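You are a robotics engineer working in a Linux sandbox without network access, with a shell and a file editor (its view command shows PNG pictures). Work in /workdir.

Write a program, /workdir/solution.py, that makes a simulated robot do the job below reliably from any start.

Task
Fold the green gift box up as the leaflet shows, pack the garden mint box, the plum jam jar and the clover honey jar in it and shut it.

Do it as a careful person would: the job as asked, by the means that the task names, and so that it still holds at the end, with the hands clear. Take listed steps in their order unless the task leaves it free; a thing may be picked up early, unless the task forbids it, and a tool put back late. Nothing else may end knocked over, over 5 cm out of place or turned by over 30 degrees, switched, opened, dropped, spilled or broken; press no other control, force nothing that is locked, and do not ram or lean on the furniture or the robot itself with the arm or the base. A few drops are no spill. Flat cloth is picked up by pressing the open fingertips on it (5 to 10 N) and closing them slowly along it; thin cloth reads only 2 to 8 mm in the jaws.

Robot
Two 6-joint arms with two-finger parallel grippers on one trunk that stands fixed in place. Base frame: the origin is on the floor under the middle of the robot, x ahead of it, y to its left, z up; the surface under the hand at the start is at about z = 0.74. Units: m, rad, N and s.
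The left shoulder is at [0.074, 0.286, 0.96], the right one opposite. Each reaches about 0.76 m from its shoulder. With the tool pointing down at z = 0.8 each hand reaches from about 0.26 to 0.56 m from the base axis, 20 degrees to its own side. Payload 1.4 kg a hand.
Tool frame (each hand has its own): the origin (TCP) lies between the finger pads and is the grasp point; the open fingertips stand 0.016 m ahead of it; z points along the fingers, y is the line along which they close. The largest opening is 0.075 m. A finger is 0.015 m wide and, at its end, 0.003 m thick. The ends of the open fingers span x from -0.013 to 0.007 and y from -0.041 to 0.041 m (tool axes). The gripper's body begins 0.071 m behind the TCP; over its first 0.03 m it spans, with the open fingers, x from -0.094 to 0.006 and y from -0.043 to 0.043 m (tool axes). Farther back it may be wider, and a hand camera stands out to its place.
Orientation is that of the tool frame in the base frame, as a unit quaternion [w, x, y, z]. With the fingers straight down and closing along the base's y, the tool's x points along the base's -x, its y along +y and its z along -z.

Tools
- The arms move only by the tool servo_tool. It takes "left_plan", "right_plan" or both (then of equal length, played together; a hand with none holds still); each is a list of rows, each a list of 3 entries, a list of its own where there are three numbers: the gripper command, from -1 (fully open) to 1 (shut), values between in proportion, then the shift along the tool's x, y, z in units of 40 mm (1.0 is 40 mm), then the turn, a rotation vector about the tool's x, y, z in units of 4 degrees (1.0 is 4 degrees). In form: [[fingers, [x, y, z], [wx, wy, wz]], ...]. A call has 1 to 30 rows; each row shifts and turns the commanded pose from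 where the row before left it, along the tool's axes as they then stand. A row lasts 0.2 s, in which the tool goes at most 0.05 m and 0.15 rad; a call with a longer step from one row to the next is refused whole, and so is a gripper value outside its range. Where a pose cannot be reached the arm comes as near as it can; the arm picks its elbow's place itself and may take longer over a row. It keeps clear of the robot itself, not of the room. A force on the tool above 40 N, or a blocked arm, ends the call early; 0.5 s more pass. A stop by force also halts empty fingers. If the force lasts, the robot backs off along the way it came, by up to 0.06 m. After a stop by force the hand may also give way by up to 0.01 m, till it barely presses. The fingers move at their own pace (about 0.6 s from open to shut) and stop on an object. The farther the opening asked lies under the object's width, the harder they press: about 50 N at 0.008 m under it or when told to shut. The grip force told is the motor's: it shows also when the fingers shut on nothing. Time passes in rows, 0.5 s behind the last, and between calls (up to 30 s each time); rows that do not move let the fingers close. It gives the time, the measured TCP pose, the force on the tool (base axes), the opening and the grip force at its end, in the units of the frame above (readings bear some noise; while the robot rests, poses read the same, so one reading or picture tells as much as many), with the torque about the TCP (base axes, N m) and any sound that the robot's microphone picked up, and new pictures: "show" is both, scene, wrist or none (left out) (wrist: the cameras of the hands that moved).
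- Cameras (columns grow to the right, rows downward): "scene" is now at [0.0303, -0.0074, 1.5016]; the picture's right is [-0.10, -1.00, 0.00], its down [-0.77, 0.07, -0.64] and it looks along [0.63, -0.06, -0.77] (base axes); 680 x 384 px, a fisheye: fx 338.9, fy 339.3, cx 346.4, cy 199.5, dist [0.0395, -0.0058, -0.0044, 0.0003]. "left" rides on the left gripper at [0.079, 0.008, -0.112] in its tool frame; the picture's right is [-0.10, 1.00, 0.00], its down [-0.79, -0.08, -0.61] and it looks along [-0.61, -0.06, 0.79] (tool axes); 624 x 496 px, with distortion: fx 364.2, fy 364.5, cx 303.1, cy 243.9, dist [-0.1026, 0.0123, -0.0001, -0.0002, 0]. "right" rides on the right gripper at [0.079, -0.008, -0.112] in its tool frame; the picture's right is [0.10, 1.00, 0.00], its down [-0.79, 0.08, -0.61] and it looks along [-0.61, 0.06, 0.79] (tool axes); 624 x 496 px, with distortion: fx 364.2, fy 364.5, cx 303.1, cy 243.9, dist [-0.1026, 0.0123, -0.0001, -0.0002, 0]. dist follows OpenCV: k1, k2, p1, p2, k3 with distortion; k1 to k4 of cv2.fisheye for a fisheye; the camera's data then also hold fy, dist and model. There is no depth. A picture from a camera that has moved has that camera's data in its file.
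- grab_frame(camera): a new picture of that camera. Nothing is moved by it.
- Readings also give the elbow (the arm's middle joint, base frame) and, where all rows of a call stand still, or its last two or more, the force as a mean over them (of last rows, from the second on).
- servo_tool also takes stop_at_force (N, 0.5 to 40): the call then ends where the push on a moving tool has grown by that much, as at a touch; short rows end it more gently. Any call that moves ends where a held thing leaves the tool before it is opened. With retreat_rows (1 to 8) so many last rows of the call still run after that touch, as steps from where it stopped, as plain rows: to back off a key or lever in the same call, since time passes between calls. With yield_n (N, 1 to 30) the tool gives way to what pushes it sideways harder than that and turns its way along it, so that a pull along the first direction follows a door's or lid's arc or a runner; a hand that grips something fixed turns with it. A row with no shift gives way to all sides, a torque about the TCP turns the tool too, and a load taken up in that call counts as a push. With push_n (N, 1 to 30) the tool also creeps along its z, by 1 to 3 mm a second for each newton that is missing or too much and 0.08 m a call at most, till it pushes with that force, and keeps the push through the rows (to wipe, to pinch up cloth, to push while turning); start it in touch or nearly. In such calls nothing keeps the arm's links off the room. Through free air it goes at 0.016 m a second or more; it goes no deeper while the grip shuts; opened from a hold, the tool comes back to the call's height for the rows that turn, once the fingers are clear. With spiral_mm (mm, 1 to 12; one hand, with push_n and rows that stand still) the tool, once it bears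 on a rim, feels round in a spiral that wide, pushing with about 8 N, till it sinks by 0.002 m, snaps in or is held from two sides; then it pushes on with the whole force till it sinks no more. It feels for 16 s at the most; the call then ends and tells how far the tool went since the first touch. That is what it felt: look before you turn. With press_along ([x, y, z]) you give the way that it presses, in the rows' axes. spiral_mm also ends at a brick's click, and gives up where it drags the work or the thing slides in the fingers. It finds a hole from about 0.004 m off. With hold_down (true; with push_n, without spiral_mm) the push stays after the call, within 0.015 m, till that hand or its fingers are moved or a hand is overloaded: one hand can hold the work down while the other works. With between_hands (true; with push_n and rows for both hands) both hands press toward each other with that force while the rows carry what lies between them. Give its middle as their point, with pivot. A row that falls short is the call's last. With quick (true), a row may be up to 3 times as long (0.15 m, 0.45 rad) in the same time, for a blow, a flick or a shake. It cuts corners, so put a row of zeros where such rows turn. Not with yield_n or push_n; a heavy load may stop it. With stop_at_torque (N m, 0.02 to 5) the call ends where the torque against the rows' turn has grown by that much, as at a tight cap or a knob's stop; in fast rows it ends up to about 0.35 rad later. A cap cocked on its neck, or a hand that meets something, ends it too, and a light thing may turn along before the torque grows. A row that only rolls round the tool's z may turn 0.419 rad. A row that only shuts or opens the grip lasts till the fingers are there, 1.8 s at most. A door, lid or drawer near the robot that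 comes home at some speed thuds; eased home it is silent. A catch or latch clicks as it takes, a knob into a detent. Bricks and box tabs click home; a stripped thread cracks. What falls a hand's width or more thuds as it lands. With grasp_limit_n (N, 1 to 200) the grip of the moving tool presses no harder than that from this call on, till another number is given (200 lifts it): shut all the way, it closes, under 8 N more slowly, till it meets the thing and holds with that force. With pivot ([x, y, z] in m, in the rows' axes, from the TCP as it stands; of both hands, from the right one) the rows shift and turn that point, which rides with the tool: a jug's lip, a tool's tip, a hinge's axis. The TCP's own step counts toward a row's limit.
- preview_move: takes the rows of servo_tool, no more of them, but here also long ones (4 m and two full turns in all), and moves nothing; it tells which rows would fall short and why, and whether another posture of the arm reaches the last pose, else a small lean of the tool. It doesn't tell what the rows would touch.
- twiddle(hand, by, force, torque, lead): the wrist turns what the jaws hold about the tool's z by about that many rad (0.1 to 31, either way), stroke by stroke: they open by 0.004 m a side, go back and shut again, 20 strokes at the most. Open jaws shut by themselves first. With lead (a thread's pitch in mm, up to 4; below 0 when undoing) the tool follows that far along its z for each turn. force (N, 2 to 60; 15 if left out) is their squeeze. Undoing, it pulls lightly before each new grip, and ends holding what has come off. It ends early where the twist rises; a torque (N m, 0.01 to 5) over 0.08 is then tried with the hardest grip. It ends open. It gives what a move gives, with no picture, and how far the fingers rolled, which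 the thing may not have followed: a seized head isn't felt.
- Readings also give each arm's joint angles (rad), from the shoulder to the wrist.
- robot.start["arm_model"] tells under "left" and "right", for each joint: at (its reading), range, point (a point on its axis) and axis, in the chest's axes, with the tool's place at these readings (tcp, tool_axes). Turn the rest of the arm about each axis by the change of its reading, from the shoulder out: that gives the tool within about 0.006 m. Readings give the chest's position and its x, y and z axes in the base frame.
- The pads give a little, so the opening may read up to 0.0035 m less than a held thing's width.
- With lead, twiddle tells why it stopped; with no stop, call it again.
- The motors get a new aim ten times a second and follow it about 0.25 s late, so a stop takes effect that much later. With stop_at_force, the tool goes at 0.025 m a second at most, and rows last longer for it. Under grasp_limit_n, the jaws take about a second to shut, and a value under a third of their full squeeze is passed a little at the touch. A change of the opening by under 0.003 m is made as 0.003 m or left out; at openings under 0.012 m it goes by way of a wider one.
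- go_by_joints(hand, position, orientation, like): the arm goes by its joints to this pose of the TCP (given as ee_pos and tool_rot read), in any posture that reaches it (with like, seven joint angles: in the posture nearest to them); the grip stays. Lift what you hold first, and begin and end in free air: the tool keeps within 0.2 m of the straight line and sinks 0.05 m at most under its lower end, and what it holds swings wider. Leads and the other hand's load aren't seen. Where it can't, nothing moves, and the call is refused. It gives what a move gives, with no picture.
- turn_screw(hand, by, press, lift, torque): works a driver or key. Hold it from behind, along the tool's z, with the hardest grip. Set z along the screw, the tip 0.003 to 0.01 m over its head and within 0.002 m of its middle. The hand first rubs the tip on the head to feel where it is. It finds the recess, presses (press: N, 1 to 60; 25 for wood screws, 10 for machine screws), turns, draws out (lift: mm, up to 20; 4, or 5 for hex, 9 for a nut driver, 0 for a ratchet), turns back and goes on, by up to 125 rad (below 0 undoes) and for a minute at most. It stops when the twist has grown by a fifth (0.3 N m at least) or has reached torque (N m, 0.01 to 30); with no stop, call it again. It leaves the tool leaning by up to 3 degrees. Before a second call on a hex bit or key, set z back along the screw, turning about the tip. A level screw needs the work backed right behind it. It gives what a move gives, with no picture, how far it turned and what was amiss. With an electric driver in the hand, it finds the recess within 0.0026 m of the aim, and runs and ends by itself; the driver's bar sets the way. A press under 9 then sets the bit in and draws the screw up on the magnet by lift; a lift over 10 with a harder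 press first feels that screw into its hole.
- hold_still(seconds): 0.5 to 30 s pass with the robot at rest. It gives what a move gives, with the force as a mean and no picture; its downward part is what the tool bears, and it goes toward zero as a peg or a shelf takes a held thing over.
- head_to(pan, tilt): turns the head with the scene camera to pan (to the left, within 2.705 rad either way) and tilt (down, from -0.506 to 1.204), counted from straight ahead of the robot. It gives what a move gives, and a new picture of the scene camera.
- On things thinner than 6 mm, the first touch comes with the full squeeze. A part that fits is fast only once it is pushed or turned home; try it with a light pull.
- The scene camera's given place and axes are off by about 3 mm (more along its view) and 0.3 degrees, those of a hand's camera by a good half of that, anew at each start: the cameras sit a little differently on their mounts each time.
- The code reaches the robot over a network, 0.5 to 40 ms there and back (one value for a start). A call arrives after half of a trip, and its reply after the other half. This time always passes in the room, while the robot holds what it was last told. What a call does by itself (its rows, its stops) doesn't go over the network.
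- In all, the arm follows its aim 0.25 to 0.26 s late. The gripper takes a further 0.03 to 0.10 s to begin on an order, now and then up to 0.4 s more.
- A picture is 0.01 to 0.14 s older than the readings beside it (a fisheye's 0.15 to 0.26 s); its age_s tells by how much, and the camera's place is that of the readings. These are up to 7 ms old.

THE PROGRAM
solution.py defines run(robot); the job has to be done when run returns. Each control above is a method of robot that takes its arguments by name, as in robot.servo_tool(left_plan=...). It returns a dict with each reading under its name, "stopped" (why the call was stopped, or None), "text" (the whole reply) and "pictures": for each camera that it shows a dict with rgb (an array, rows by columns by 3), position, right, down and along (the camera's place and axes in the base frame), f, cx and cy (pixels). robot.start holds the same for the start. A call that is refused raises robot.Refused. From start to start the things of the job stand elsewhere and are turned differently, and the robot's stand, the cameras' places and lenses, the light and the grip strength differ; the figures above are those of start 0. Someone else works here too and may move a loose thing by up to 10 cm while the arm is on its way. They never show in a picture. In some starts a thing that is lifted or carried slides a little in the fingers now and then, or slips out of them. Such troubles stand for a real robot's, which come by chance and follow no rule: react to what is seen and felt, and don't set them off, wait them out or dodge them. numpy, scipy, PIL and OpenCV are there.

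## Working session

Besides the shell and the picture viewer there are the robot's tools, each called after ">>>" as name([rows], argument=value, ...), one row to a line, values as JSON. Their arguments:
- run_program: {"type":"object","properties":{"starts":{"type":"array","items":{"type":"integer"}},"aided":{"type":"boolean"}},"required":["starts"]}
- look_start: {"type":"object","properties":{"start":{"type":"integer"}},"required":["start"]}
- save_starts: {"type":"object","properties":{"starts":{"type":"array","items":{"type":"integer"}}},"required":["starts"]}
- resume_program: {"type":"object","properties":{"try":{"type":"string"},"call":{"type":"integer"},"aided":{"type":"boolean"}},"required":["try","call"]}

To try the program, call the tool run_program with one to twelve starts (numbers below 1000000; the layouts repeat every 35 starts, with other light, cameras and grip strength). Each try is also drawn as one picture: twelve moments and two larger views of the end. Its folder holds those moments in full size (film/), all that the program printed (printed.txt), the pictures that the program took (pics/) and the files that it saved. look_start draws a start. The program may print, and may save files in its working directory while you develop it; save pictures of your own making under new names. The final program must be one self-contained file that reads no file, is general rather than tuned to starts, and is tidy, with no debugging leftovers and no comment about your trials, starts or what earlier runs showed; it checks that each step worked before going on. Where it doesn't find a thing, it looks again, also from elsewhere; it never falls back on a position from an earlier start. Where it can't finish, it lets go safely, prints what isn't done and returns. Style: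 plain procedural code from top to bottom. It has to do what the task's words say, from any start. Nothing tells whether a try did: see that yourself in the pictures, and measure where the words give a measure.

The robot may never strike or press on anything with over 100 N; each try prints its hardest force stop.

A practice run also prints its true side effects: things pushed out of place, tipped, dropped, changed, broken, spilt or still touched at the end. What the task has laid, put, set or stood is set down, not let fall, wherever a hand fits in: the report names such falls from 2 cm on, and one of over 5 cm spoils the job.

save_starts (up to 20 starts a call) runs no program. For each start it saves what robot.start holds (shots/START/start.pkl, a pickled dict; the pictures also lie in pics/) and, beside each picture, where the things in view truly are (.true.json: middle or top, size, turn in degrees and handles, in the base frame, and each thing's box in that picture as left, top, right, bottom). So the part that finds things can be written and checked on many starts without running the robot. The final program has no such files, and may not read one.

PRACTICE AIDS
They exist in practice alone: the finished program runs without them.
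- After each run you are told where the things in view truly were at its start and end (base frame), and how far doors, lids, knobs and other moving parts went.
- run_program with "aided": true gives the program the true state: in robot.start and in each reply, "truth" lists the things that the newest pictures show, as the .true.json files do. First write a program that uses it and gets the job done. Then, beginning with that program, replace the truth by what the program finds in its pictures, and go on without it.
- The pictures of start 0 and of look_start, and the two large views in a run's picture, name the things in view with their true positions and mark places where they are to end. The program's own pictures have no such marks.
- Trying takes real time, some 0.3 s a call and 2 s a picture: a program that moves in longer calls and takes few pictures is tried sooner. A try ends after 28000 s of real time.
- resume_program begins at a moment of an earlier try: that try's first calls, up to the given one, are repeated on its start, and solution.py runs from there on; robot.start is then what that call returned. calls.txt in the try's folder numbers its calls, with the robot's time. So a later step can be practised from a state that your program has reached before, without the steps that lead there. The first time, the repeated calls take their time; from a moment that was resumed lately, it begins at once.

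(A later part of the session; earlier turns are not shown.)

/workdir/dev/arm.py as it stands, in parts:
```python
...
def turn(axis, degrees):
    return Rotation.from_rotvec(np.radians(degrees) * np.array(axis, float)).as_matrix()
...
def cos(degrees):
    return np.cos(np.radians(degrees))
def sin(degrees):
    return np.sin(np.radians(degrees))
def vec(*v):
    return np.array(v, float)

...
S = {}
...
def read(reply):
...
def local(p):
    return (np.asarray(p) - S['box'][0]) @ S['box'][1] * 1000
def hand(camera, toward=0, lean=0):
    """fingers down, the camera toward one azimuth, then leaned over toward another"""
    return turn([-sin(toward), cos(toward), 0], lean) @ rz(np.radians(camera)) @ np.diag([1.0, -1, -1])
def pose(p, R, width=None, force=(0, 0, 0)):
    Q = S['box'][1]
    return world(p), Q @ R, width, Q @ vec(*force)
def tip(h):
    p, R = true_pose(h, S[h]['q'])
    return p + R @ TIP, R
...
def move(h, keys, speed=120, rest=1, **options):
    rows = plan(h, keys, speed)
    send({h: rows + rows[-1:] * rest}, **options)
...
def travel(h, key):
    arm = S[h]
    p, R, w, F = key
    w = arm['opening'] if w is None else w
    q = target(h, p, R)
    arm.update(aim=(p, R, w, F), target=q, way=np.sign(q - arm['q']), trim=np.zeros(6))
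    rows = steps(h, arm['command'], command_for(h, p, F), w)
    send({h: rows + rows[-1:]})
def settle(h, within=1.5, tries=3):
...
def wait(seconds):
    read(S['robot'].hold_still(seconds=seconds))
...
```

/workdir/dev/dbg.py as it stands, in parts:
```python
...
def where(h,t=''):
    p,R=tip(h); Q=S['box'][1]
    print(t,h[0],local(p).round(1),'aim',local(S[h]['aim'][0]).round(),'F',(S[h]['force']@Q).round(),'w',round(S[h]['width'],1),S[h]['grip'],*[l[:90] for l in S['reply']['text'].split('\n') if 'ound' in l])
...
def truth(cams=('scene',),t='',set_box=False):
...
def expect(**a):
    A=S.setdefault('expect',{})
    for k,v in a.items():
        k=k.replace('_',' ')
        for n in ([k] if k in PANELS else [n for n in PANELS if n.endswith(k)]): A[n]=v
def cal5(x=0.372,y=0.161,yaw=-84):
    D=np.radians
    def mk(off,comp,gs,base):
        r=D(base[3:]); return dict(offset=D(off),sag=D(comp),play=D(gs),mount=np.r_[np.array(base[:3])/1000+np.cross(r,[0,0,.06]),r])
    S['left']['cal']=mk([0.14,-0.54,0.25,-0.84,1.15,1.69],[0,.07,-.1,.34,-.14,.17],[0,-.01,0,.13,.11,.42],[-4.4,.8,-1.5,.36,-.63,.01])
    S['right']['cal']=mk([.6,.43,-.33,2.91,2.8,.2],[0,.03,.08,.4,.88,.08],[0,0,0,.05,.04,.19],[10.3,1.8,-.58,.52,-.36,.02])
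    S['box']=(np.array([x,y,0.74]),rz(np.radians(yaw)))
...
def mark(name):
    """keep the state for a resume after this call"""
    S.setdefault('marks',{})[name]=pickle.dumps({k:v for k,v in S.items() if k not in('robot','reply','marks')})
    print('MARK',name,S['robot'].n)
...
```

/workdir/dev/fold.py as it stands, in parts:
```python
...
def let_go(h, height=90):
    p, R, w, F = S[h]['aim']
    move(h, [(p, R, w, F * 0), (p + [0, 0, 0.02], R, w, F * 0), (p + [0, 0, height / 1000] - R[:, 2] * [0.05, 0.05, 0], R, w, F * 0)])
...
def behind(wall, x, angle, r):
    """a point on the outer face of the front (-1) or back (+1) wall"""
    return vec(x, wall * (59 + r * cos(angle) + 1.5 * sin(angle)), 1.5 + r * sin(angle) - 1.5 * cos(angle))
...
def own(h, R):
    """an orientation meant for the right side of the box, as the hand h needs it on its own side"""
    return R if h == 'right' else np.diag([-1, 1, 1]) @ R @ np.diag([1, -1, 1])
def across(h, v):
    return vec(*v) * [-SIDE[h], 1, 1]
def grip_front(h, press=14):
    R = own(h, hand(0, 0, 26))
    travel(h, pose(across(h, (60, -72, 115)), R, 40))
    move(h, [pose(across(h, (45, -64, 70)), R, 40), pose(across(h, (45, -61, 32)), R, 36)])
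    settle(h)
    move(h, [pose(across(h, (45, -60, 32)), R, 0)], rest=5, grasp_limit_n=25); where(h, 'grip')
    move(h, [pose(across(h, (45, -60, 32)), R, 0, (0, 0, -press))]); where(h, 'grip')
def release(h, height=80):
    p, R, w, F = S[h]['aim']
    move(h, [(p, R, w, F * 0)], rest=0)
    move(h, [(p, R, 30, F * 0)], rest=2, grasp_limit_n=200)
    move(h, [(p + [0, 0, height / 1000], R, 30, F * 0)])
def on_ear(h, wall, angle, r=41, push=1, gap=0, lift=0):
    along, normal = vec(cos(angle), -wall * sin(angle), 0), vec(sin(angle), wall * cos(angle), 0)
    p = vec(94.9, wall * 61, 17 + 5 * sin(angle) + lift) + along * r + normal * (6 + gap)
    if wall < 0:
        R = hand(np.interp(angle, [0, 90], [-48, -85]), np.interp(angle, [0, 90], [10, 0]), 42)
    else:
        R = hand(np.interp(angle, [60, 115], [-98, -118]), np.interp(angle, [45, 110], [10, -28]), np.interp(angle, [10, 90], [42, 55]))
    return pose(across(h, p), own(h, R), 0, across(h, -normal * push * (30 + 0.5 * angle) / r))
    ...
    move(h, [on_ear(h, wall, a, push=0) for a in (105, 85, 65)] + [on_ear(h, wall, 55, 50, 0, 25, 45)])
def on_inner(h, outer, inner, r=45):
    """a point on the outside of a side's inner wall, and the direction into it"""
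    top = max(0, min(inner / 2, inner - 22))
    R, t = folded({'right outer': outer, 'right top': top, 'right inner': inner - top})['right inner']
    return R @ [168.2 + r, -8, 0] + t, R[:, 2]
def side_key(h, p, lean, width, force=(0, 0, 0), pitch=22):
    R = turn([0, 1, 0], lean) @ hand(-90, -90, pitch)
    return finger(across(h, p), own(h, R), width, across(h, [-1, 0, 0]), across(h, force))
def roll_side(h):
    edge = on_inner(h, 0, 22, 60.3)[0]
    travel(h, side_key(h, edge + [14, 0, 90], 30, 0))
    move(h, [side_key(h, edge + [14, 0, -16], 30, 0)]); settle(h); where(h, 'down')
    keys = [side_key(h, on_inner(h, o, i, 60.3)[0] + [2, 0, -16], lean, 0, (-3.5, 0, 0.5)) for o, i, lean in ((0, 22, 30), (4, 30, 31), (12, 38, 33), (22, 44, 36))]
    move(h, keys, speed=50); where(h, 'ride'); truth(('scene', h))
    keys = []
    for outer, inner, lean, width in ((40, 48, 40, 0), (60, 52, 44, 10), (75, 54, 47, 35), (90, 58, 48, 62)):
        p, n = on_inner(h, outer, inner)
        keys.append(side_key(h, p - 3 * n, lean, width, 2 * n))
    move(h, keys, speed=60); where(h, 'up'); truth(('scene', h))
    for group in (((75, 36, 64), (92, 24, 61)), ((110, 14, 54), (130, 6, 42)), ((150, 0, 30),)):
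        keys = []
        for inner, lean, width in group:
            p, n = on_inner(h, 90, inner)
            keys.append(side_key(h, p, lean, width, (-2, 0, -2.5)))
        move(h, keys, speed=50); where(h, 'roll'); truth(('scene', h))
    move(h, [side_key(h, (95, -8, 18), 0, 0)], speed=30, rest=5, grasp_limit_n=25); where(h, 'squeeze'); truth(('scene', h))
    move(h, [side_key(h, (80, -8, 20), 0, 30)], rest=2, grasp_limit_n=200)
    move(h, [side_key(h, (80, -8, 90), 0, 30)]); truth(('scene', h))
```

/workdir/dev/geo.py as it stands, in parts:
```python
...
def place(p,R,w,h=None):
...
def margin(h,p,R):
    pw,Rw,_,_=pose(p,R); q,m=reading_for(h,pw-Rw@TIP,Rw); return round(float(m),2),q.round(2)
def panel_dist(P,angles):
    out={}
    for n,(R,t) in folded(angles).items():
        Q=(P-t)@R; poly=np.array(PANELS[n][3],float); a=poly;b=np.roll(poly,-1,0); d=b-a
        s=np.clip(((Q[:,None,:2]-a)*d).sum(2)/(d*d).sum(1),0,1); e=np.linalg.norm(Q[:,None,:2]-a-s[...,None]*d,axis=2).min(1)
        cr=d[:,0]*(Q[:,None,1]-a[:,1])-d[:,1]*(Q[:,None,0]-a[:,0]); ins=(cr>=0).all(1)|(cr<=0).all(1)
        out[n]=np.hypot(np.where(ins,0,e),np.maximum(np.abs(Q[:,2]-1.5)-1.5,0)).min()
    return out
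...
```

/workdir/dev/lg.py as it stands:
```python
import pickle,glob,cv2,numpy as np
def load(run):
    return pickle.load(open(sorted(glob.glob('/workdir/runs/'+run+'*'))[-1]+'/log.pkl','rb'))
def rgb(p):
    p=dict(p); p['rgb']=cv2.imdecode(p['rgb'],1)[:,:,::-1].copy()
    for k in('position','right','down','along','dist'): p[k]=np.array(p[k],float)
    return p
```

View /workdir/dev/t.jpg

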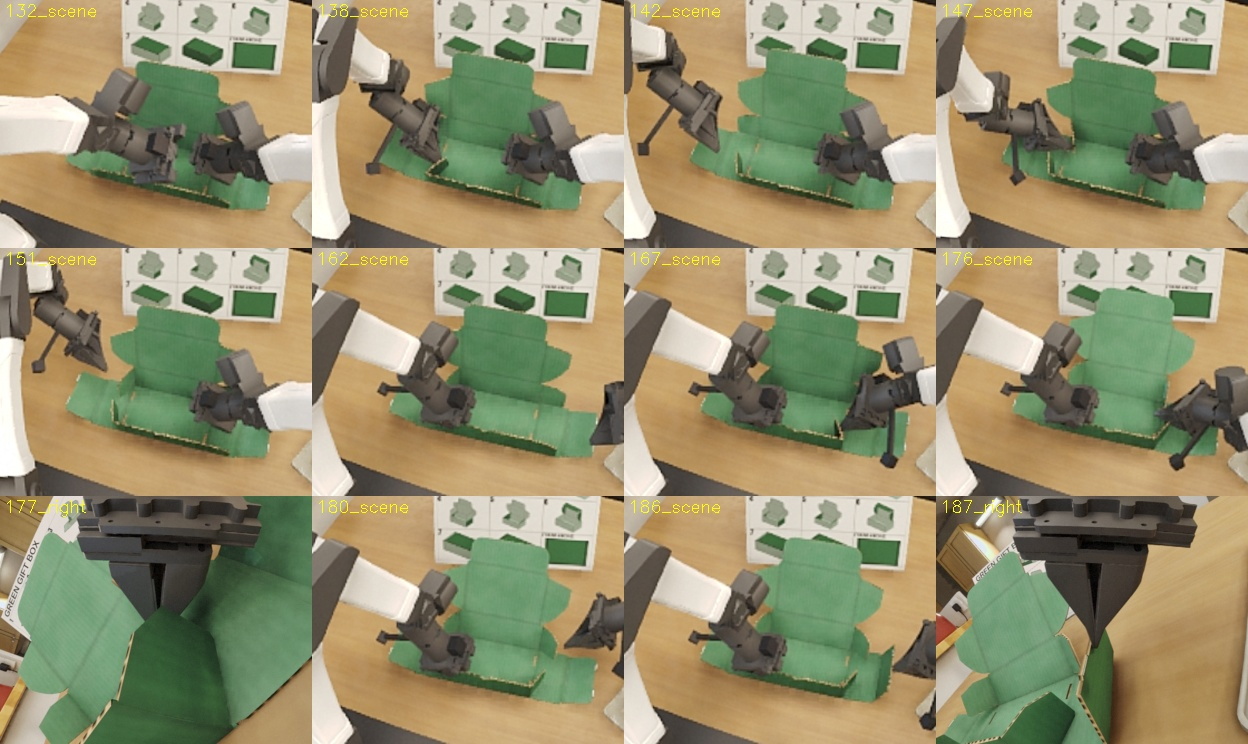

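```bash
cd /workdir/dev
cat > g4.py <<'EOF'
from geo import *
import itertools
cal5(.385,.19,-84)
for a in(-8,20,45,70,95,120):
    res={}
    for c,t,l in itertools.product((-110,-90,-70,-50,-30,-10),(15,0,-15,-30,-45),(36,44,52)):
      ds=[];dfs=[]
      for h in('left','right'):
        A={'back':84,'front':86,h+' inner':22,h+' wing':22 if h=='left' else -5,h+' front ear':80,h+' back ear':a}
        p=local(on_ear(h,1,a,44)[0]); p[2]=32
        R=own(h,hand(c,t,l)); m=margin(h,p,R)[0]
        if m<0.03: ds=[-1];dfs=[0];break
        G=place(p,R,0,h); ds.append(min(min(min(panel_dist(X[::3],A).values()),X[:,2].min()-(30 if k=='cam' else 0)) for k,X in G.items() if k[0]!='f'))
        if ds[-1]<8: dfs=[0];break
        F=np.vstack([G['f+'],G['f-']]); F=F[F[:,2]>48]; D=panel_dist(F[::2],A); dfs.append(D.pop(h+' back ear')); ds.append(1.5*min(D.values()))
      res[c,t,l]=(round(min(ds)),round(min(dfs)))
    print(a,' '.join('%d,%d,%d:%d/%d'%(*k,*v) for k,v in sorted(res.items(),key=lambda kv:-kv[1][0])[:11]))
EOF
python3 g4.py
```

```text
-8 -90,0,52:28/1 -70,0,52:28/1 -110,15,44:25/0 -110,0,44:25/0 -90,-30,52:24/1 -90,-15,52:23/1 -110,0,52:22/0 -110,-15,44:22/0 -110,-45,52:22/1 -110,-30,52:21/0 -90,0,44:20/0
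20 -110,-45,52:26/0 -110,0,44:24/0 -110,-15,44:24/0 -110,-30,44:24/0 -90,-30,52:24/0 -70,0,52:24/2 -110,15,44:23/2 -110,-30,52:21/0 -90,0,44:21/0 -90,-15,44:21/0 -90,-15,52:21/1
45 -110,-45,52:29/0 -110,-30,52:24/2 -90,-30,52:24/2 -110,-15,44:23/0 -110,-30,44:22/0 -90,-15,52:22/3 -90,15,52:21/6 -90,0,52:21/3 -110,-45,44:20/0 -110,0,44:18/2 -110,-15,52:17/1
70 -110,-45,52:26/4 -110,-30,52:25/6 -10,-45,36:20/0 -10,-45,44:19/0 -110,-15,52:18/6 -10,-30,44:14/0 -110,-30,44:13/2 -110,-45,44:13/2 -90,-15,52:13/8 -90,-30,52:13/6 -30,-45,44:13/0
95 -110,-30,52:14/10 -110,-15,52:12/11 -10,-30,36:10/0 -110,-45,52:7/9 -10,-30,44:7/1 -110,0,52:6/0 -110,-45,44:5/0 -90,-45,52:5/8 -110,-30,44:4/0 -90,-15,52:4/0 -30,-30,44:4/0
120 -30,-45,36:15/1 -10,-30,36:10/1 -30,-30,44:9/4 -10,-45,36:9/0 -30,-45,44:6/3 -90,-45,52:4/0 -10,-15,44:4/0 -10,-45,52:4/0 -50,-45,44:3/0 -30,-30,36:3/0 -10,-15,36:2/0
```

```bash
cd /workdir/dev && python3 - <<'EOF'
s=open('/workdir/dev/fold.py').read()
i=s.index('def grip_front'); j=s.index('def release')
s=s[:i]+'''def on_wall(h, angle, r, width, press=0):
    return pose(across(h, behind(-1, 58, angle, r) + [0, 1.5, 0]), own(h, turn([1, 0, 0], 90 - angle) @ hand(0, 0, 32)), width, (0, 0, -press))
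def grip_front(h, angle=85):
    travel(h, on_wall(h, angle, 110, 40))
    move(h, [on_wall(h, angle, 38, 36)])
    settle(h)
    move(h, [on_wall(h, angle, 38, 0)], rest=5, grasp_limit_n=25)
    move(h, [on_wall(h, angle, 38, 0, 14)]); where(h, 'grip')
'''+s[j:]
i=s.index('def on_ear'); j=s.index('def on_inner')
s=s[:i]+'''def on_ear(h, wall, angle, r=42, push=1, gap=0, lift=0):
    along, normal = vec(cos(angle), -wall * sin(angle), 0), vec(sin(angle), wall * cos(angle), 0)
    p = vec(94.9, wall * 62, np.interp(angle, [60, 115], [33, 27]) + lift) + along * r + normal * (6 + gap)
    if wall < 0:
        R = hand(-12, -8, 40)
    else:
        R = hand(np.interp(angle, [20, 115], [-104, -112]), np.interp(angle, [20, 70, 115], [5, -18, -26]), np.interp(angle, [20, 70], [45, 52]))
    force = -normal * 80 / r - [0, 0, np.interp(angle, [50, 90], [0, 1.5])]
    return pose(across(h, p), own(h, R), 0, across(h, force * push))
def fold_ear(h, wall, top):
    if wall < 0:
        travel(h, on_ear(h, wall, 0, 45, 0, 28, 60))
        move(h, [on_ear(h, wall, 0, 42, 0, 24)], rest=0)
    else:
        travel(h, on_ear(h, wall, 0, 80, 0, -20, 25))
        move(h, [on_ear(h, wall, 0, 72, 0, 16), on_ear(h, wall, 0, 42, 0, 16)], rest=0)
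    move(h, [on_ear(h, wall, a) for a in np.linspace(0, top, 10)], speed=70)
    settle(h, 2.5, 2); where(h); truth(('scene', h))
    wait(4)
    move(h, [on_ear(h, wall, a, push=0) for a in (105, 85, 65)] + [on_ear(h, wall, 55, 50, 0, 25, 25)])
'''+s[j:]
i=s.index('def roll_side')
s=s[:i]+'''def roll_side(h):
    edge = on_inner(h, 0, 22, 60.3)[0]
    travel(h, side_key(h, edge + [14, 0, 70], 32, 0))
    move(h, [side_key(h, edge + [14, 0, -17], 32, 0)]); settle(h); where(h, 'down')
    keys = [side_key(h, on_inner(h, o, i, 60.3)[0] + [2, 0, -18], 32, 0, (-4, 0, 0)) for o, i in ((0, 22), (1, 40), (4, 60), (10, 75))]
    move(h, keys, speed=50); where(h, 'ride'); truth(('scene', h))
    for group in (((25, 80, 32, 20), (45, 82, 32, 72)), ((70, 84, 30, 72), (90, 88, 24, 62)), ((90, 110, 14, 54), (90, 130, 6, 42)), ((90, 150, 0, 30),)):
        keys = []
        for outer, inner, lean, width in group:
            p, n = on_inner(h, outer, inner, 43)
            keys.append(side_key(h, p - 3 * n, lean, width, 3.3 * n if outer < 90 else (-1, 0, -3.3)))
        move(h, keys, speed=50); where(h, 'roll'); truth(('scene', h))
    move(h, [side_key(h, (95, -8, 18), 0, 0)], speed=30, rest=5, grasp_limit_n=25); where(h, 'squeeze'); truth(('scene', h))
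    move(h, [side_key(h, (80, -8, 20), 0, 30)], rest=2, grasp_limit_n=200)
    move(h, [side_key(h, (80, -8, 90), 0, 30)]); truth(('scene', h))
'''
open('/workdir/dev/fold.py','w').write(s)
EOF
cat > g6.py <<'EOF'
from geo import *
cal5(.385,.19,-84)
for wall in(-1,1):
  for a in(0,45,90,112,120,130):
    k=on_ear('right',wall,a); G=place(local(k[0]),S['box'][1].T@k[1],0); F=np.vstack([G['f+'],G['f-']]); F=F[F[:,2]<75]
    n='right front ear' if wall<0 else 'right back ear'
    for e in range(175,-30,-2):
        if panel_dist(F,{'front':85,'back':83,n:e})[n]<.5: print(wall,a,e,end=' | '); break
EOF
python3 g6.py
cat > e19.py <<'EOF'
def main(robot):
    truth(set_box=True); expect(back=81,back_ear=0)
    grip_front('left')
    let_go('right'); truth(set_box=True)
    fold_ear('right',-1,128); truth(set_box=True); expect(right_front_ear=80)
    fold_ear('right',1,115); truth(set_box=True); expect(right_back_ear=65)
    grip_front('right'); release('left'); truth(set_box=True)
    mark('l')
    fold_ear('left',-1,128); truth(set_box=True); expect(left_front_ear=80)
    fold_ear('left',1,115); truth(set_box=True); expect(left_back_ear=65)
    mark('e')
    roll_side('left')
    mark('r')
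EOF
./mk e19.py 031 f
```

```text
-1 0 7 | -1 45 47 | -1 90 89 | -1 112 113 | -1 120 121 | -1 130 131 | 1 0 5 | 1 45 49 | 1 90 89 | 1 112 109 | 1 120 117 | 1 130 127 | sim time 70
fold_ear:349<main l.plate/left wing 5
roll_side:372<main l.plate/left wing 7
roll_side:373<main l.plate/left wing 4
roll_side:374<main l.plate/left wing 4
roll_side:375<main l.plate/left wing 8
resume 031_start5 107
```

```bash
cd /workdir/dev && sed -i 's/-1,128/-1,142/' e19.py && sed -i 's/pitch=22/pitch=27/; s/168.2 + r, -8, 0/168.2 + r, -12, 0/; s/(95, -8, 18)/(95, -12, 18)/; s/(80, -8, /(80, -12, /' fold.py && ./mk e19.py 031 f
```

```text
sim time 70
fold_ear:349<main l.plate/left wing 5
resume 031_start5 107
```

>>> resume_program(try="031_start5", call=107, aided=true)

```text
start 5: the program ran to its end; ended at 278 s after 74 calls; force stops 0; side effects: gift box front is still touched; gift box left inner is still touched; picture: runs/032_start5/film.png
truly, at the start (base frame, m): green gift box middle [0.359, 0.138, 0.741], turned -82.0 degrees; garden mint box middle [0.359, -0.195, 0.758], turned 62.0 degrees; green gift box inside top [0.363, 0.138, 0.743], turned -82.0 degrees; plum jam jar middle [0.505, -0.274, 0.764], turned 62.0 degrees; clover honey jar middle [0.432, -0.234, 0.764], turned 62.0 degrees; green gift box front wall middle [0.27, 0.125, 0.741], turned to 0.0 degrees (shut 90.0, open 0.0); green gift box right front ear middle [0.288, 0.005, 0.741], turned to -0.0 degrees (shut 90.0, open 0.0); green gift box right outer wall middle [0.378, 0.009, 0.741], turned to -0.0 degrees (shut 90.0, open 0.0); green gift box right wall top middle [0.383, -0.026, 0.741], turned to 0.0 degrees (shut 90.0, open 0.0); green gift box back wall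 middle [0.449, 0.151, 0.741], turned to -0.0 degrees (shut 90.0, open 0.0); preserves tray middle [0.43, -0.233, 0.745], turned 62.0 degrees; green gift box right back ear middle [0.465, 0.03, 0.741], turned to 0.0 degrees (shut 90.0, open 0.0); green gift box right inner wall middle [0.388, -0.06, 0.741], turned to 0.0 degrees (shut 90.0, open 0.0); green gift box left front ear middle [0.253, 0.245, 0.741], turned to -0.0 degrees (shut 90.0, open 0.0); green gift box left outer wall middle [0.34, 0.266, 0.741], turned to -0.0 degrees (shut 90.0, open 0.0); green gift box left back ear middle [0.43, 0.27, 0.741], turned to 0.0 degrees (shut 90.0, open 0.0)
truly, at the end (base frame, m): green gift box middle [0.384, 0.178, 0.748], turned -86.0 degrees; garden mint box middle [0.359, -0.195, 0.758], turned 62.0 degrees; green gift box inside top [0.388, 0.178, 0.749], turned -86.0 degrees; green gift box left inner wall middle [0.379, 0.254, 0.827], turned to 80.9 degrees (shut 90.0, open 0.0); green gift box left wall top middle [0.377, 0.285, 0.82], turned to 8.4 degrees (shut 90.0, open 0.0); green gift box right front ear middle [0.354, 0.076, 0.774], turned to 83.7 degrees (shut 90.0, open 0.0); green gift box left front ear middle [0.342, 0.27, 0.786], turned to 87.5 degrees (shut 90.0, open 0.0); green gift box left outer wall middle [0.378, 0.28, 0.785], turned to 78.4 degrees (shut 90.0, open 0.0); green gift box front wall middle [0.322, 0.172, 0.779], turned to 83.6 degrees (shut 90.0, open 0.0); green gift box left back ear middle [0.423, 0.276, 0.791], turned to 84.7 degrees (shut 90.0, open 0.0); green gift box right outer wall middle [0.392, 0.049, 0.742], turned to 3.6 degrees (shut 90.0, open 0.0); green gift box left lid wing middle [0.472, 0.285,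 0.87], turned to 20.7 degrees (shut 90.0, open 0.0); green gift box right wall top middle [0.394, 0.014, 0.742], turned to -0.4 degrees (shut 90.0, open 0.0); green gift box back wall middle [0.454, 0.181, 0.777], turned to 69.2 degrees (shut 90.0, open 0.0); green gift box right back ear middle [0.456, 0.06, 0.77], turned to 12.2 degrees (shut 90.0, open 0.0); green gift box lid middle [0.486, 0.178, 0.86], turned to 0.0 degrees (shut 90.0, open 0.0)
truly, parts that move: green gift box front wall turns from 90 (shut) to 0 (open) degrees: 0 at the start, 0 to 139.4 on the way, 83.6 at the end; green gift box right front ear turns from 90 (shut) to 0 (open) degrees: -0 at the start, -9.4 to 149.9 on the way, 83.7 at the end; green gift box right outer wall turns from 90 (shut) to 0 (open) degrees: -0 at the start, -0 to 3.6 on the way, 3.6 at the end; green gift box right wall top turns from 90 (shut) to 0 (open) degrees: 0 at the start, -0.5 to 0 on the way, -0.4 at the end; green gift box back wall turns from 90 (shut) to 0 (open) degrees: -0 at the start, -0 to 140 on the way, 69.2 at the end; green gift box right back ear turns from 90 (shut) to 0 (open) degrees: 0 at the start, -10.7 to 15.2 on the way, 12.2 at the end; green gift box right inner wall turns from 90 (shut) to 0 (open) degrees: 0 at the start, 0 to 21.6 on the way, 21.6 at the end; green gift box left front ear turns from 90 (shut) to 0 (open) degrees: -0 at the start, -9.4 to 150.9 on the way, 87.5 at the end
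Traceback (most recent call last):
  File "solution.py", line 436, in run
    try: main(robot)
         ~~~~^^^^^^^
  File "solution.py", line 451, in main
    roll_side('left')
    ~~~~~~~~~^^^^^^^^
  File "solution.py", line 375, in roll_side
    move(h, [side_key(h, (80, -12, 90), 0, 30)]); truth(('scene', h))
    ~~~~^^^^^^^^^^^^^^^^^^^^^^^^^^^^^^^^^^^^^^^^
  File "solution.py", line 179, in move
    send({h: rows + rows[-1:] * rest}, **options)
    ~~~~^^^^^^^^^^^^^^^^^^^^^^^^^^^^^^^^^^^^^^^^^
  File "solution.py", line 133, in send
    raise RuntimeError(str(reply['stopped']) + ' '.join(l for l in reply['text'].split('\n') if 'reach' in l))
RuntimeError: stopped in row 4 (left hand): the held thing left the tool; the commanded pose is now the measured one
```

```bash
cd /workdir/dev && ./pr 032; ls /workdir/runs/032*/pics/*.png | xargs -n1 basename | tail -14 | tr '\n' ' '
```

```text
== /workdir/runs/032_start5
 T #1 ([0.378, 0.169, 0.741], -88.0, 0) B=81 F=83 lfe=-1 rbe=-1 rfe=-1 riw=22 rlw=-9
grip l [-60.2 -61.9 37.7] aim [-58. -62. 39.] F [-0. -1. 11.] w 2.8 27.9
 T #7 ([0.379, 0.169, 0.742], -88.0, 0) F=85 lbe=-1 lfe=-1 lwt=-1 rbe=-1 rfe=-1 riw=22 rlw=-9
 r [63.1 -30.8 27.9] aim [65. -31. 27.] F [-0. 0. -1.] w 0.0 41.5
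 T #14 ([0.38, 0.17, 0.742], -87.0, 0) B=81 F=85 lbe=-1 lfe=-1 liw=22 llw=21 lwt=-1 rbe=-1 rfe=145 riw=22 rlw=-9
 T #17 ([0.38, 0.17, 0.742], -87.0, 0) B=81 F=84 lbe=-1 liw=22 llw=21 rbe=-1 rfe=84 riw=22 rlw=-9
 r [81.6 21.7 25.1] aim [83. 21. 27.] F [1. -1. 1.] w 0.0 41.0
 T #22 ([0.38, 0.17, 0.742], -87.0, 0) B=79 F=84 lbe=-1 liw=22 lwt=-1 rbe=15 rfe=84 riw=22 rlw=-9
 T #25 ([0.38, 0.17, 0.742], -87.0, 0) B=76 F=84 lbe=-1 lwt=-1 rbe=12 rfe=84 riw=22 rlw=-9
grip r [55.2 -63.9 38.9] aim [58. -62. 39.] F [0. -0. 16.] w 2.8 27.1
 T #34 ([0.381, 0.171, 0.742], -87.0, 0) B=75 F=84 lbe=-1 lfe=-1 llw=21 lwt=-1 rbe=12 rfe=84 riw=22 rlw=-9
MARK l 34
 l [-66.3 -32.3 26.6] aim [-65. -31. 27.] F [-0. 0. -2.] w 0.0 41.8
 T #40 ([0.381, 0.171, 0.742], -87.0, 0) B=75 F=85 lbe=-1 lfe=142 liw=22 llw=21 lwt=-1 rbe=12 rfe=84 riw=22
 T #43 ([0.381, 0.171, 0.742], -87.0, 0) B=75 F=84 lbe=-1 lfe=79 liw=22 llw=21 lwt=-1 rbe=12 rfe=84 riw=22
 l [-82.2 21.7 25.8] aim [-83. 21. 27.] F [-1. 1. -2.] w 0.0 41.2
 T #49 ([0.381, 0.171, 0.742], -87.0, 0) B=78 F=84 lbe=112 lfe=79 liw=22 llw=21 lwt=-1 rbe=12 rfe=84
 T #52 ([0.381, 0.171, 0.742], -87.0, 0) B=78 F=84 lbe=64 lfe=79 liw=22 llw=21 lwt=-1 rbe=12 rfe=84 riw=22
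MARK e 52
down l [-240.5 -5.4 8.3] aim [-240. -6. 8.] F [-1. -0. 1.] w 0.0 41.7
ride l [-169.4 -7. 63.1] aim [-175. -6. 62.] F [-5. 1. -1.] w 0.0 40.8
 T #57 ([0.381, 0.171, 0.741], -87.0, 0) B=78 F=84 lbe=64 lfe=79 liw=54 llw=21 low=18 lwt=13 rbe=12 rfe=84 riw=22 rlw=-9
roll l [-149.2 -6.9 74.5] aim [-153. -6. 74.] F [-3. 2. 0.] w 72.2 0.0
 T #60 ([0.381, 0.171, 0.741], -87.0, 0) B=69 F=84 lbe=74 lfe=84 liw=56 llw=21 low=56 lwt=12 rbe=12 rfe=84 riw=22 rlw=-9
roll l [-79.8 -7.6 62.4] aim [-80. -6. 66.] F [-1. 2. 2.] w 61.2 0.2
 T #63 ([0.381, 0.171, 0.741], -87.0, 0) B=68 F=84 lbe=90 lfe=90 liw=77 llw=21 low=90 lwt=14 rbe=12 rfe=84
roll l [-77.4 -7.2 45.8] aim [-77. -6. 44.] F [-3. -4. 7.] w 41.6 6.9
 T #66 ([0.381, 0.171, 0.741], -87.0, 0) B=69 F=84 lbe=91 lfe=93 liw=111 llw=21 low=91 lwt=13 rbe=12 rfe=84 riw=22
roll l [-78.9 -4.2 44.8] aim [-81. -6. 34.] F [-7. -9. 18.] w 36.8 50.4
 T #69 ([0.382, 0.17, 0.741], -87.0, 0) B=69 F=84 lbe=90 lfe=90 liw=114 llw=21 low=90 lwt=16 rbe=12 rfe=84 riw=22
squeeze l [-82.5 -5.8 41.7] aim [-95. -6. 21.] F [0. -13. 34.] w 38.2 28.3
 T #72 ([0.382, 0.17, 0.741], -87.0, 0) B=69 F=84 lbe=89 lfe=90 liw=110 llw=21 low=90 lwt=18 rbe=12 rfe=84 riw=22
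Traceback (most recent call last):
 File "solution.py", line 436, in run
 try: main(robot)
 ~~~~^^^^^^^
 File "solution.py", line 451, in main
 roll_side('left')
 ~~~~~~~~~^^^^^^^^
 File "solution.py", line 375, in roll_side
 move(h, [side_key(h, (80, -12, 90), 0, 30)]); truth(('scene', h))
 ~~~~^^^^^^^^^^^^^^^^^^^^^^^^^^^^^^^^^^^^^^^^
 File "solution.py", line 179, in move
 send({h: rows + rows[-1:] * rest}, **options)
 ~~~~^^^^^^^^^^^^^^^^^^^^^^^^^^^^^^^^^^^^^^^^^
 File "solution.py", line 133, in send
 raise RuntimeError(str(reply['stopped']) + ' '.join(l for l in reply['text'].split('\n') if 'reach' in l))
RuntimeError: stopped in row 4 (left hand): the held thing left the tool; the commanded pose is now the measured one
187_left.png 190_scene.png 194_scene.png 195_left.png 197_scene.png 198_left.png 200_scene.png 201_left.png 203_scene.png 204_left.png 206_scene.png 207_left.png 209_scene.png 210_left.png 
```

```bash
cd /workdir/dev && ls /workdir/runs/032*/pics/*.png | xargs -n1 basename | tail -28 | head -14| tr '\n' ' '; CROP=180,80,280 python3 sh.py 032 scene,left,right 4 0.5 156,157,160,195,197,198,200,201,203,204,207,210
```

```text
137_left.png 138_scene.png 144_scene.png 150_scene.png 151_right.png 154_scene.png 158_scene.png 159_right.png 162_scene.png 172_scene.png 177_scene.png 178_left.png 181_scene.png 186_scene.png 
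```

View /workdir/dev/t.jpg

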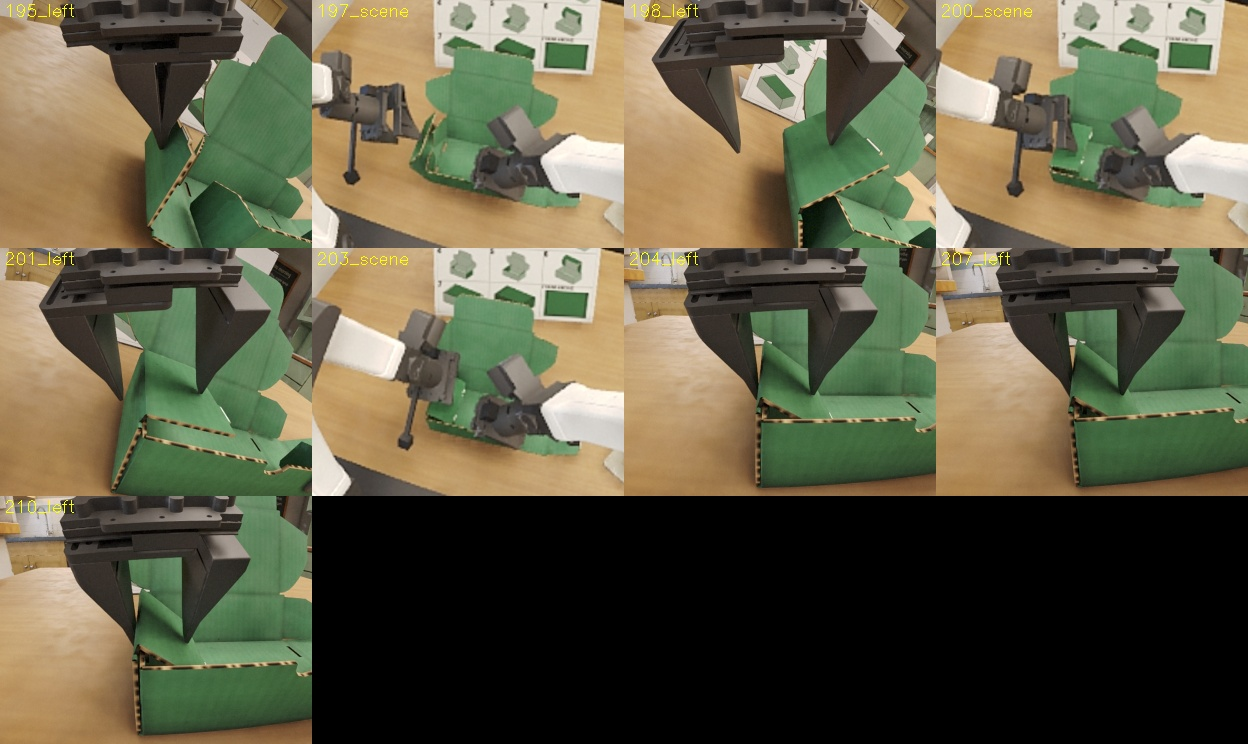

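```bash
cd /workdir/dev
CROP=180,80,280 python3 sh.py 032 scene,left,right 4 0.5 154,158,159,162; python3 - <<'EOF'
import lg
from geo import *
cal5(.38,.17,-87)
for n,name,kw,d in lg.load('032'):
    if 17<n<25 and 'left_joint angles' in d: read(d); print(n,name,len(kw.get('right_plan',[])),local(tip('right')[0]).round(),d['right_wrist_force'])
EOF
```

```text
18 servo_tool 14 [175.  47.  59.] [-2.9, -0.5, 0.8]
19 servo_tool 4 [134.  87.  36.] [-4.1, -0.2, 1.0]
20 servo_tool 12 [82. 22. 25.] [-0.8, -1.2, 0.8]
23 hold_still 0 [81. 23. 25.] [-1.5, -1.7, 1.7]
24 servo_tool 6 [150.  45.  64.] [-0.7, 0.5, -0.4]
```

View /workdir/dev/t.jpg

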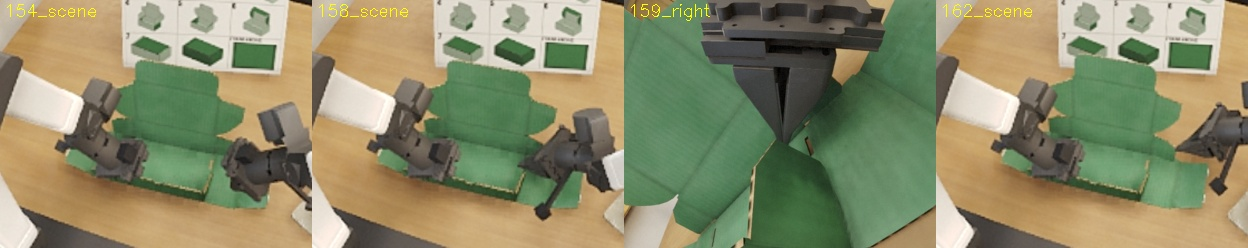

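```bash
cd /workdir/dev && python3 - <<'EOF'
s=open('/workdir/dev/fold.py').read()
s=s.replace("def release(h, height=80):","""def on_lid(h, angle, width, out=0, press=0):
    return pose(across(h, behind(1, 79 + out, angle, 128) - [0, 1.5, 0]), own(h, turn([1, 0, 0], angle - 90) @ hand(0, 0, 60)), width, (0, 0, -press))
def grip_lid(h, angle):
    travel(h, on_lid(h, angle, 75, 110))
    move(h, [on_lid(h, angle, 75)])
    settle(h)
    move(h, [on_lid(h, angle, 0)], rest=6, grasp_limit_n=25); where(h, 'lid')
def release_lid(h):
    p, R, w, F = S[h]['aim']
    move(h, [(p, R, 60, F * 0)], rest=3, grasp_limit_n=200)
    move(h, [(p + S['box'][1] @ across(h, (0.1, 0, 0)), R, 60, F * 0)])
def release(h, height=80):""")
s=s.replace("""def on_ear(h, wall, angle, r=42, push=1, gap=0, lift=0):""","""def on_ear(h, wall, angle, r=42, push=1, gap=0, lift=0):""")
s=s.replace("""    p = vec(94.9, wall * 62, np.interp(angle, [60, 115], [33, 27]) + lift) + along * r + normal * (6 + gap)
""","""    p = vec(94.9, 0, 24 + lift) + along * r + normal * (6 + gap)
    p = turn([wall, 0, 0], -5 if wall < 0 else -14) @ p + [0, wall * 59, 1.5]
""")
s=s.replace("force = -normal * 80 / r - [0, 0, np.interp(angle, [50, 90], [0, 1.5])]","force = -normal * 100 / r")
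i=s.index('def roll_side')
s=s[:i]+'''def roll_side(h):
    other = 'left' if h == 'right' else 'right'
    edge = on_inner(h, 0, 22, 60.3)[0]
    travel(h, side_key(h, edge + [14, 0, 70], 32, 0))
    move(h, [side_key(h, edge + [14, 0, -17], 32, 0)]); settle(h); where(h, 'down')
    keys = [side_key(h, on_inner(h, o, i, 60.3)[0] + [2, 0, -18], 32, 0, (-4, 0, 0)) for o, i in ((0, 22), (1, 40), (4, 55), (14, 66))]
    move(h, keys, speed=50); where(h, 'ride'); truth(('scene', h))
    for group in (((30, 70, 32, 20), (50, 72, 32, 72)), ((72, 76, 30, 72), (90, 86, 24, 60)), ((90, 110, 14, 54), (90, 130, 6, 42)), ((90, 150, 0, 30),)):
        keys = []
        for outer, inner, lean, width in group:
            p, n = on_inner(h, outer, inner, 43)
            keys.append(side_key(h, p - 3 * n, lean, width, 3.3 * n if outer < 90 else (-1, 0, -3.3)))
        move(h, keys, speed=50, grasp_limit_n=15); where(h, 'roll'); truth(('scene', h))
        if inner == 86:
            move(other, [on_lid(other, 92, 0, press=4)], speed=60); settle(other); where(other); truth()
    move(h, [side_key(h, (95, -12, 18), 0, 0)], speed=30, rest=5, grasp_limit_n=25); where(h, 'squeeze'); truth(('scene', h))
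    move(h, [side_key(h, (80, -12, 20), 0, 30)], rest=4, grasp_limit_n=200)
    move(h, [side_key(h, (80, -12, 90), 0, 30)]); truth(('scene', h))
'''
s=s.replace("pitch=27","pitch=30").replace("move(h, [on_ear(h, wall, 0, 72, 0, 16), on_ear(h, wall, 0, 42, 0, 16)], rest=0)","move(h, [on_ear(h, wall, 0, 72, 0, 16), on_ear(h, wall, 0, 42, 0, 16)]); settle(h, 2.5)")
open('/workdir/dev/fold.py','w').write(s)
EOF
cat > e20.py <<'EOF'
def main(robot):
    truth(set_box=True); expect(back=76,back_ear=0)
    grip_front('left')
    let_go('right'); truth(set_box=True)
    fold_ear('right',-1,142); truth(set_box=True); expect(right_front_ear=82)
    grip_front('right'); release('left'); truth(set_box=True)
    fold_ear('left',-1,142); truth(set_box=True); expect(left_front_ear=80)
    mark('g')
    grip_lid('left',78); release('right'); move('left',[on_lid('left',76,0)]); truth(set_box=True); expect(left_wing=10)
    fold_ear('right',1,135); truth(set_box=True); expect(right_back_ear=75)
    grip_lid('right',76); release_lid('left'); truth(set_box=True)
    fold_ear('left',1,135); truth(set_box=True); expect(left_back_ear=75)
    mark('e')
    roll_side('left')
    mark('r')
EOF
./mk e20.py 031 f
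```

```text
sim time 92
travel:190<fold_ear r.plate/right wing 8
fold_ear:361<main r.plate/right wing 1, l.plate/left wing 2
UNREACHABLE left [-189.   86.  126.] [0.43 1.19 0.66 2.04 0.84 2.16]
UNREACHABLE left [-167.   86.  126.] [0.39 1.11 0.82 1.93 0.87 2.11]
UNREACHABLE left [-145.   86.  126.] [0.34 1.05 0.93 1.83 0.9  2.06]
UNREACHABLE left [-123.   86.  126.] [0.3  0.99 1.03 1.74 0.93 1.99]
UNREACHABLE left [-101.   86.  126.] [0.25 0.95 1.11 1.65 0.95 1.92]
UNREACHABLE left [-79.  86. 126.] [0.2  0.91 1.18 1.56 0.98 1.84]
UNREACHABLE left [-79.  86. 126.] [0.2  0.91 1.18 1.56 0.98 1.84]
UNREACHABLE left [-79.  90. 125.] [0.2  0.96 1.09 1.62 0.97 1.83]
UNREACHABLE left [-79.  90. 125.] [0.2  0.96 1.09 1.62 0.97 1.83]
UNREACHABLE left [-99.  90. 125.] [0.24 1.   1.02 1.7  0.95 1.9 ]
UNREACHABLE left [-119.   90.  125.] [0.28 1.04 0.95 1.79 0.93 1.96]
UNREACHABLE left [-139.   90.  125.] [0.32 1.09 0.86 1.87 0.9  2.02]
UNREACHABLE left [-159.   90.  125.] [0.37 1.15 0.74 1.96 0.88 2.07]
UNREACHABLE left [-179.   90.  125.] [0.41 1.24 0.59 2.07 0.85 2.12]
resume 031_start5 107
```

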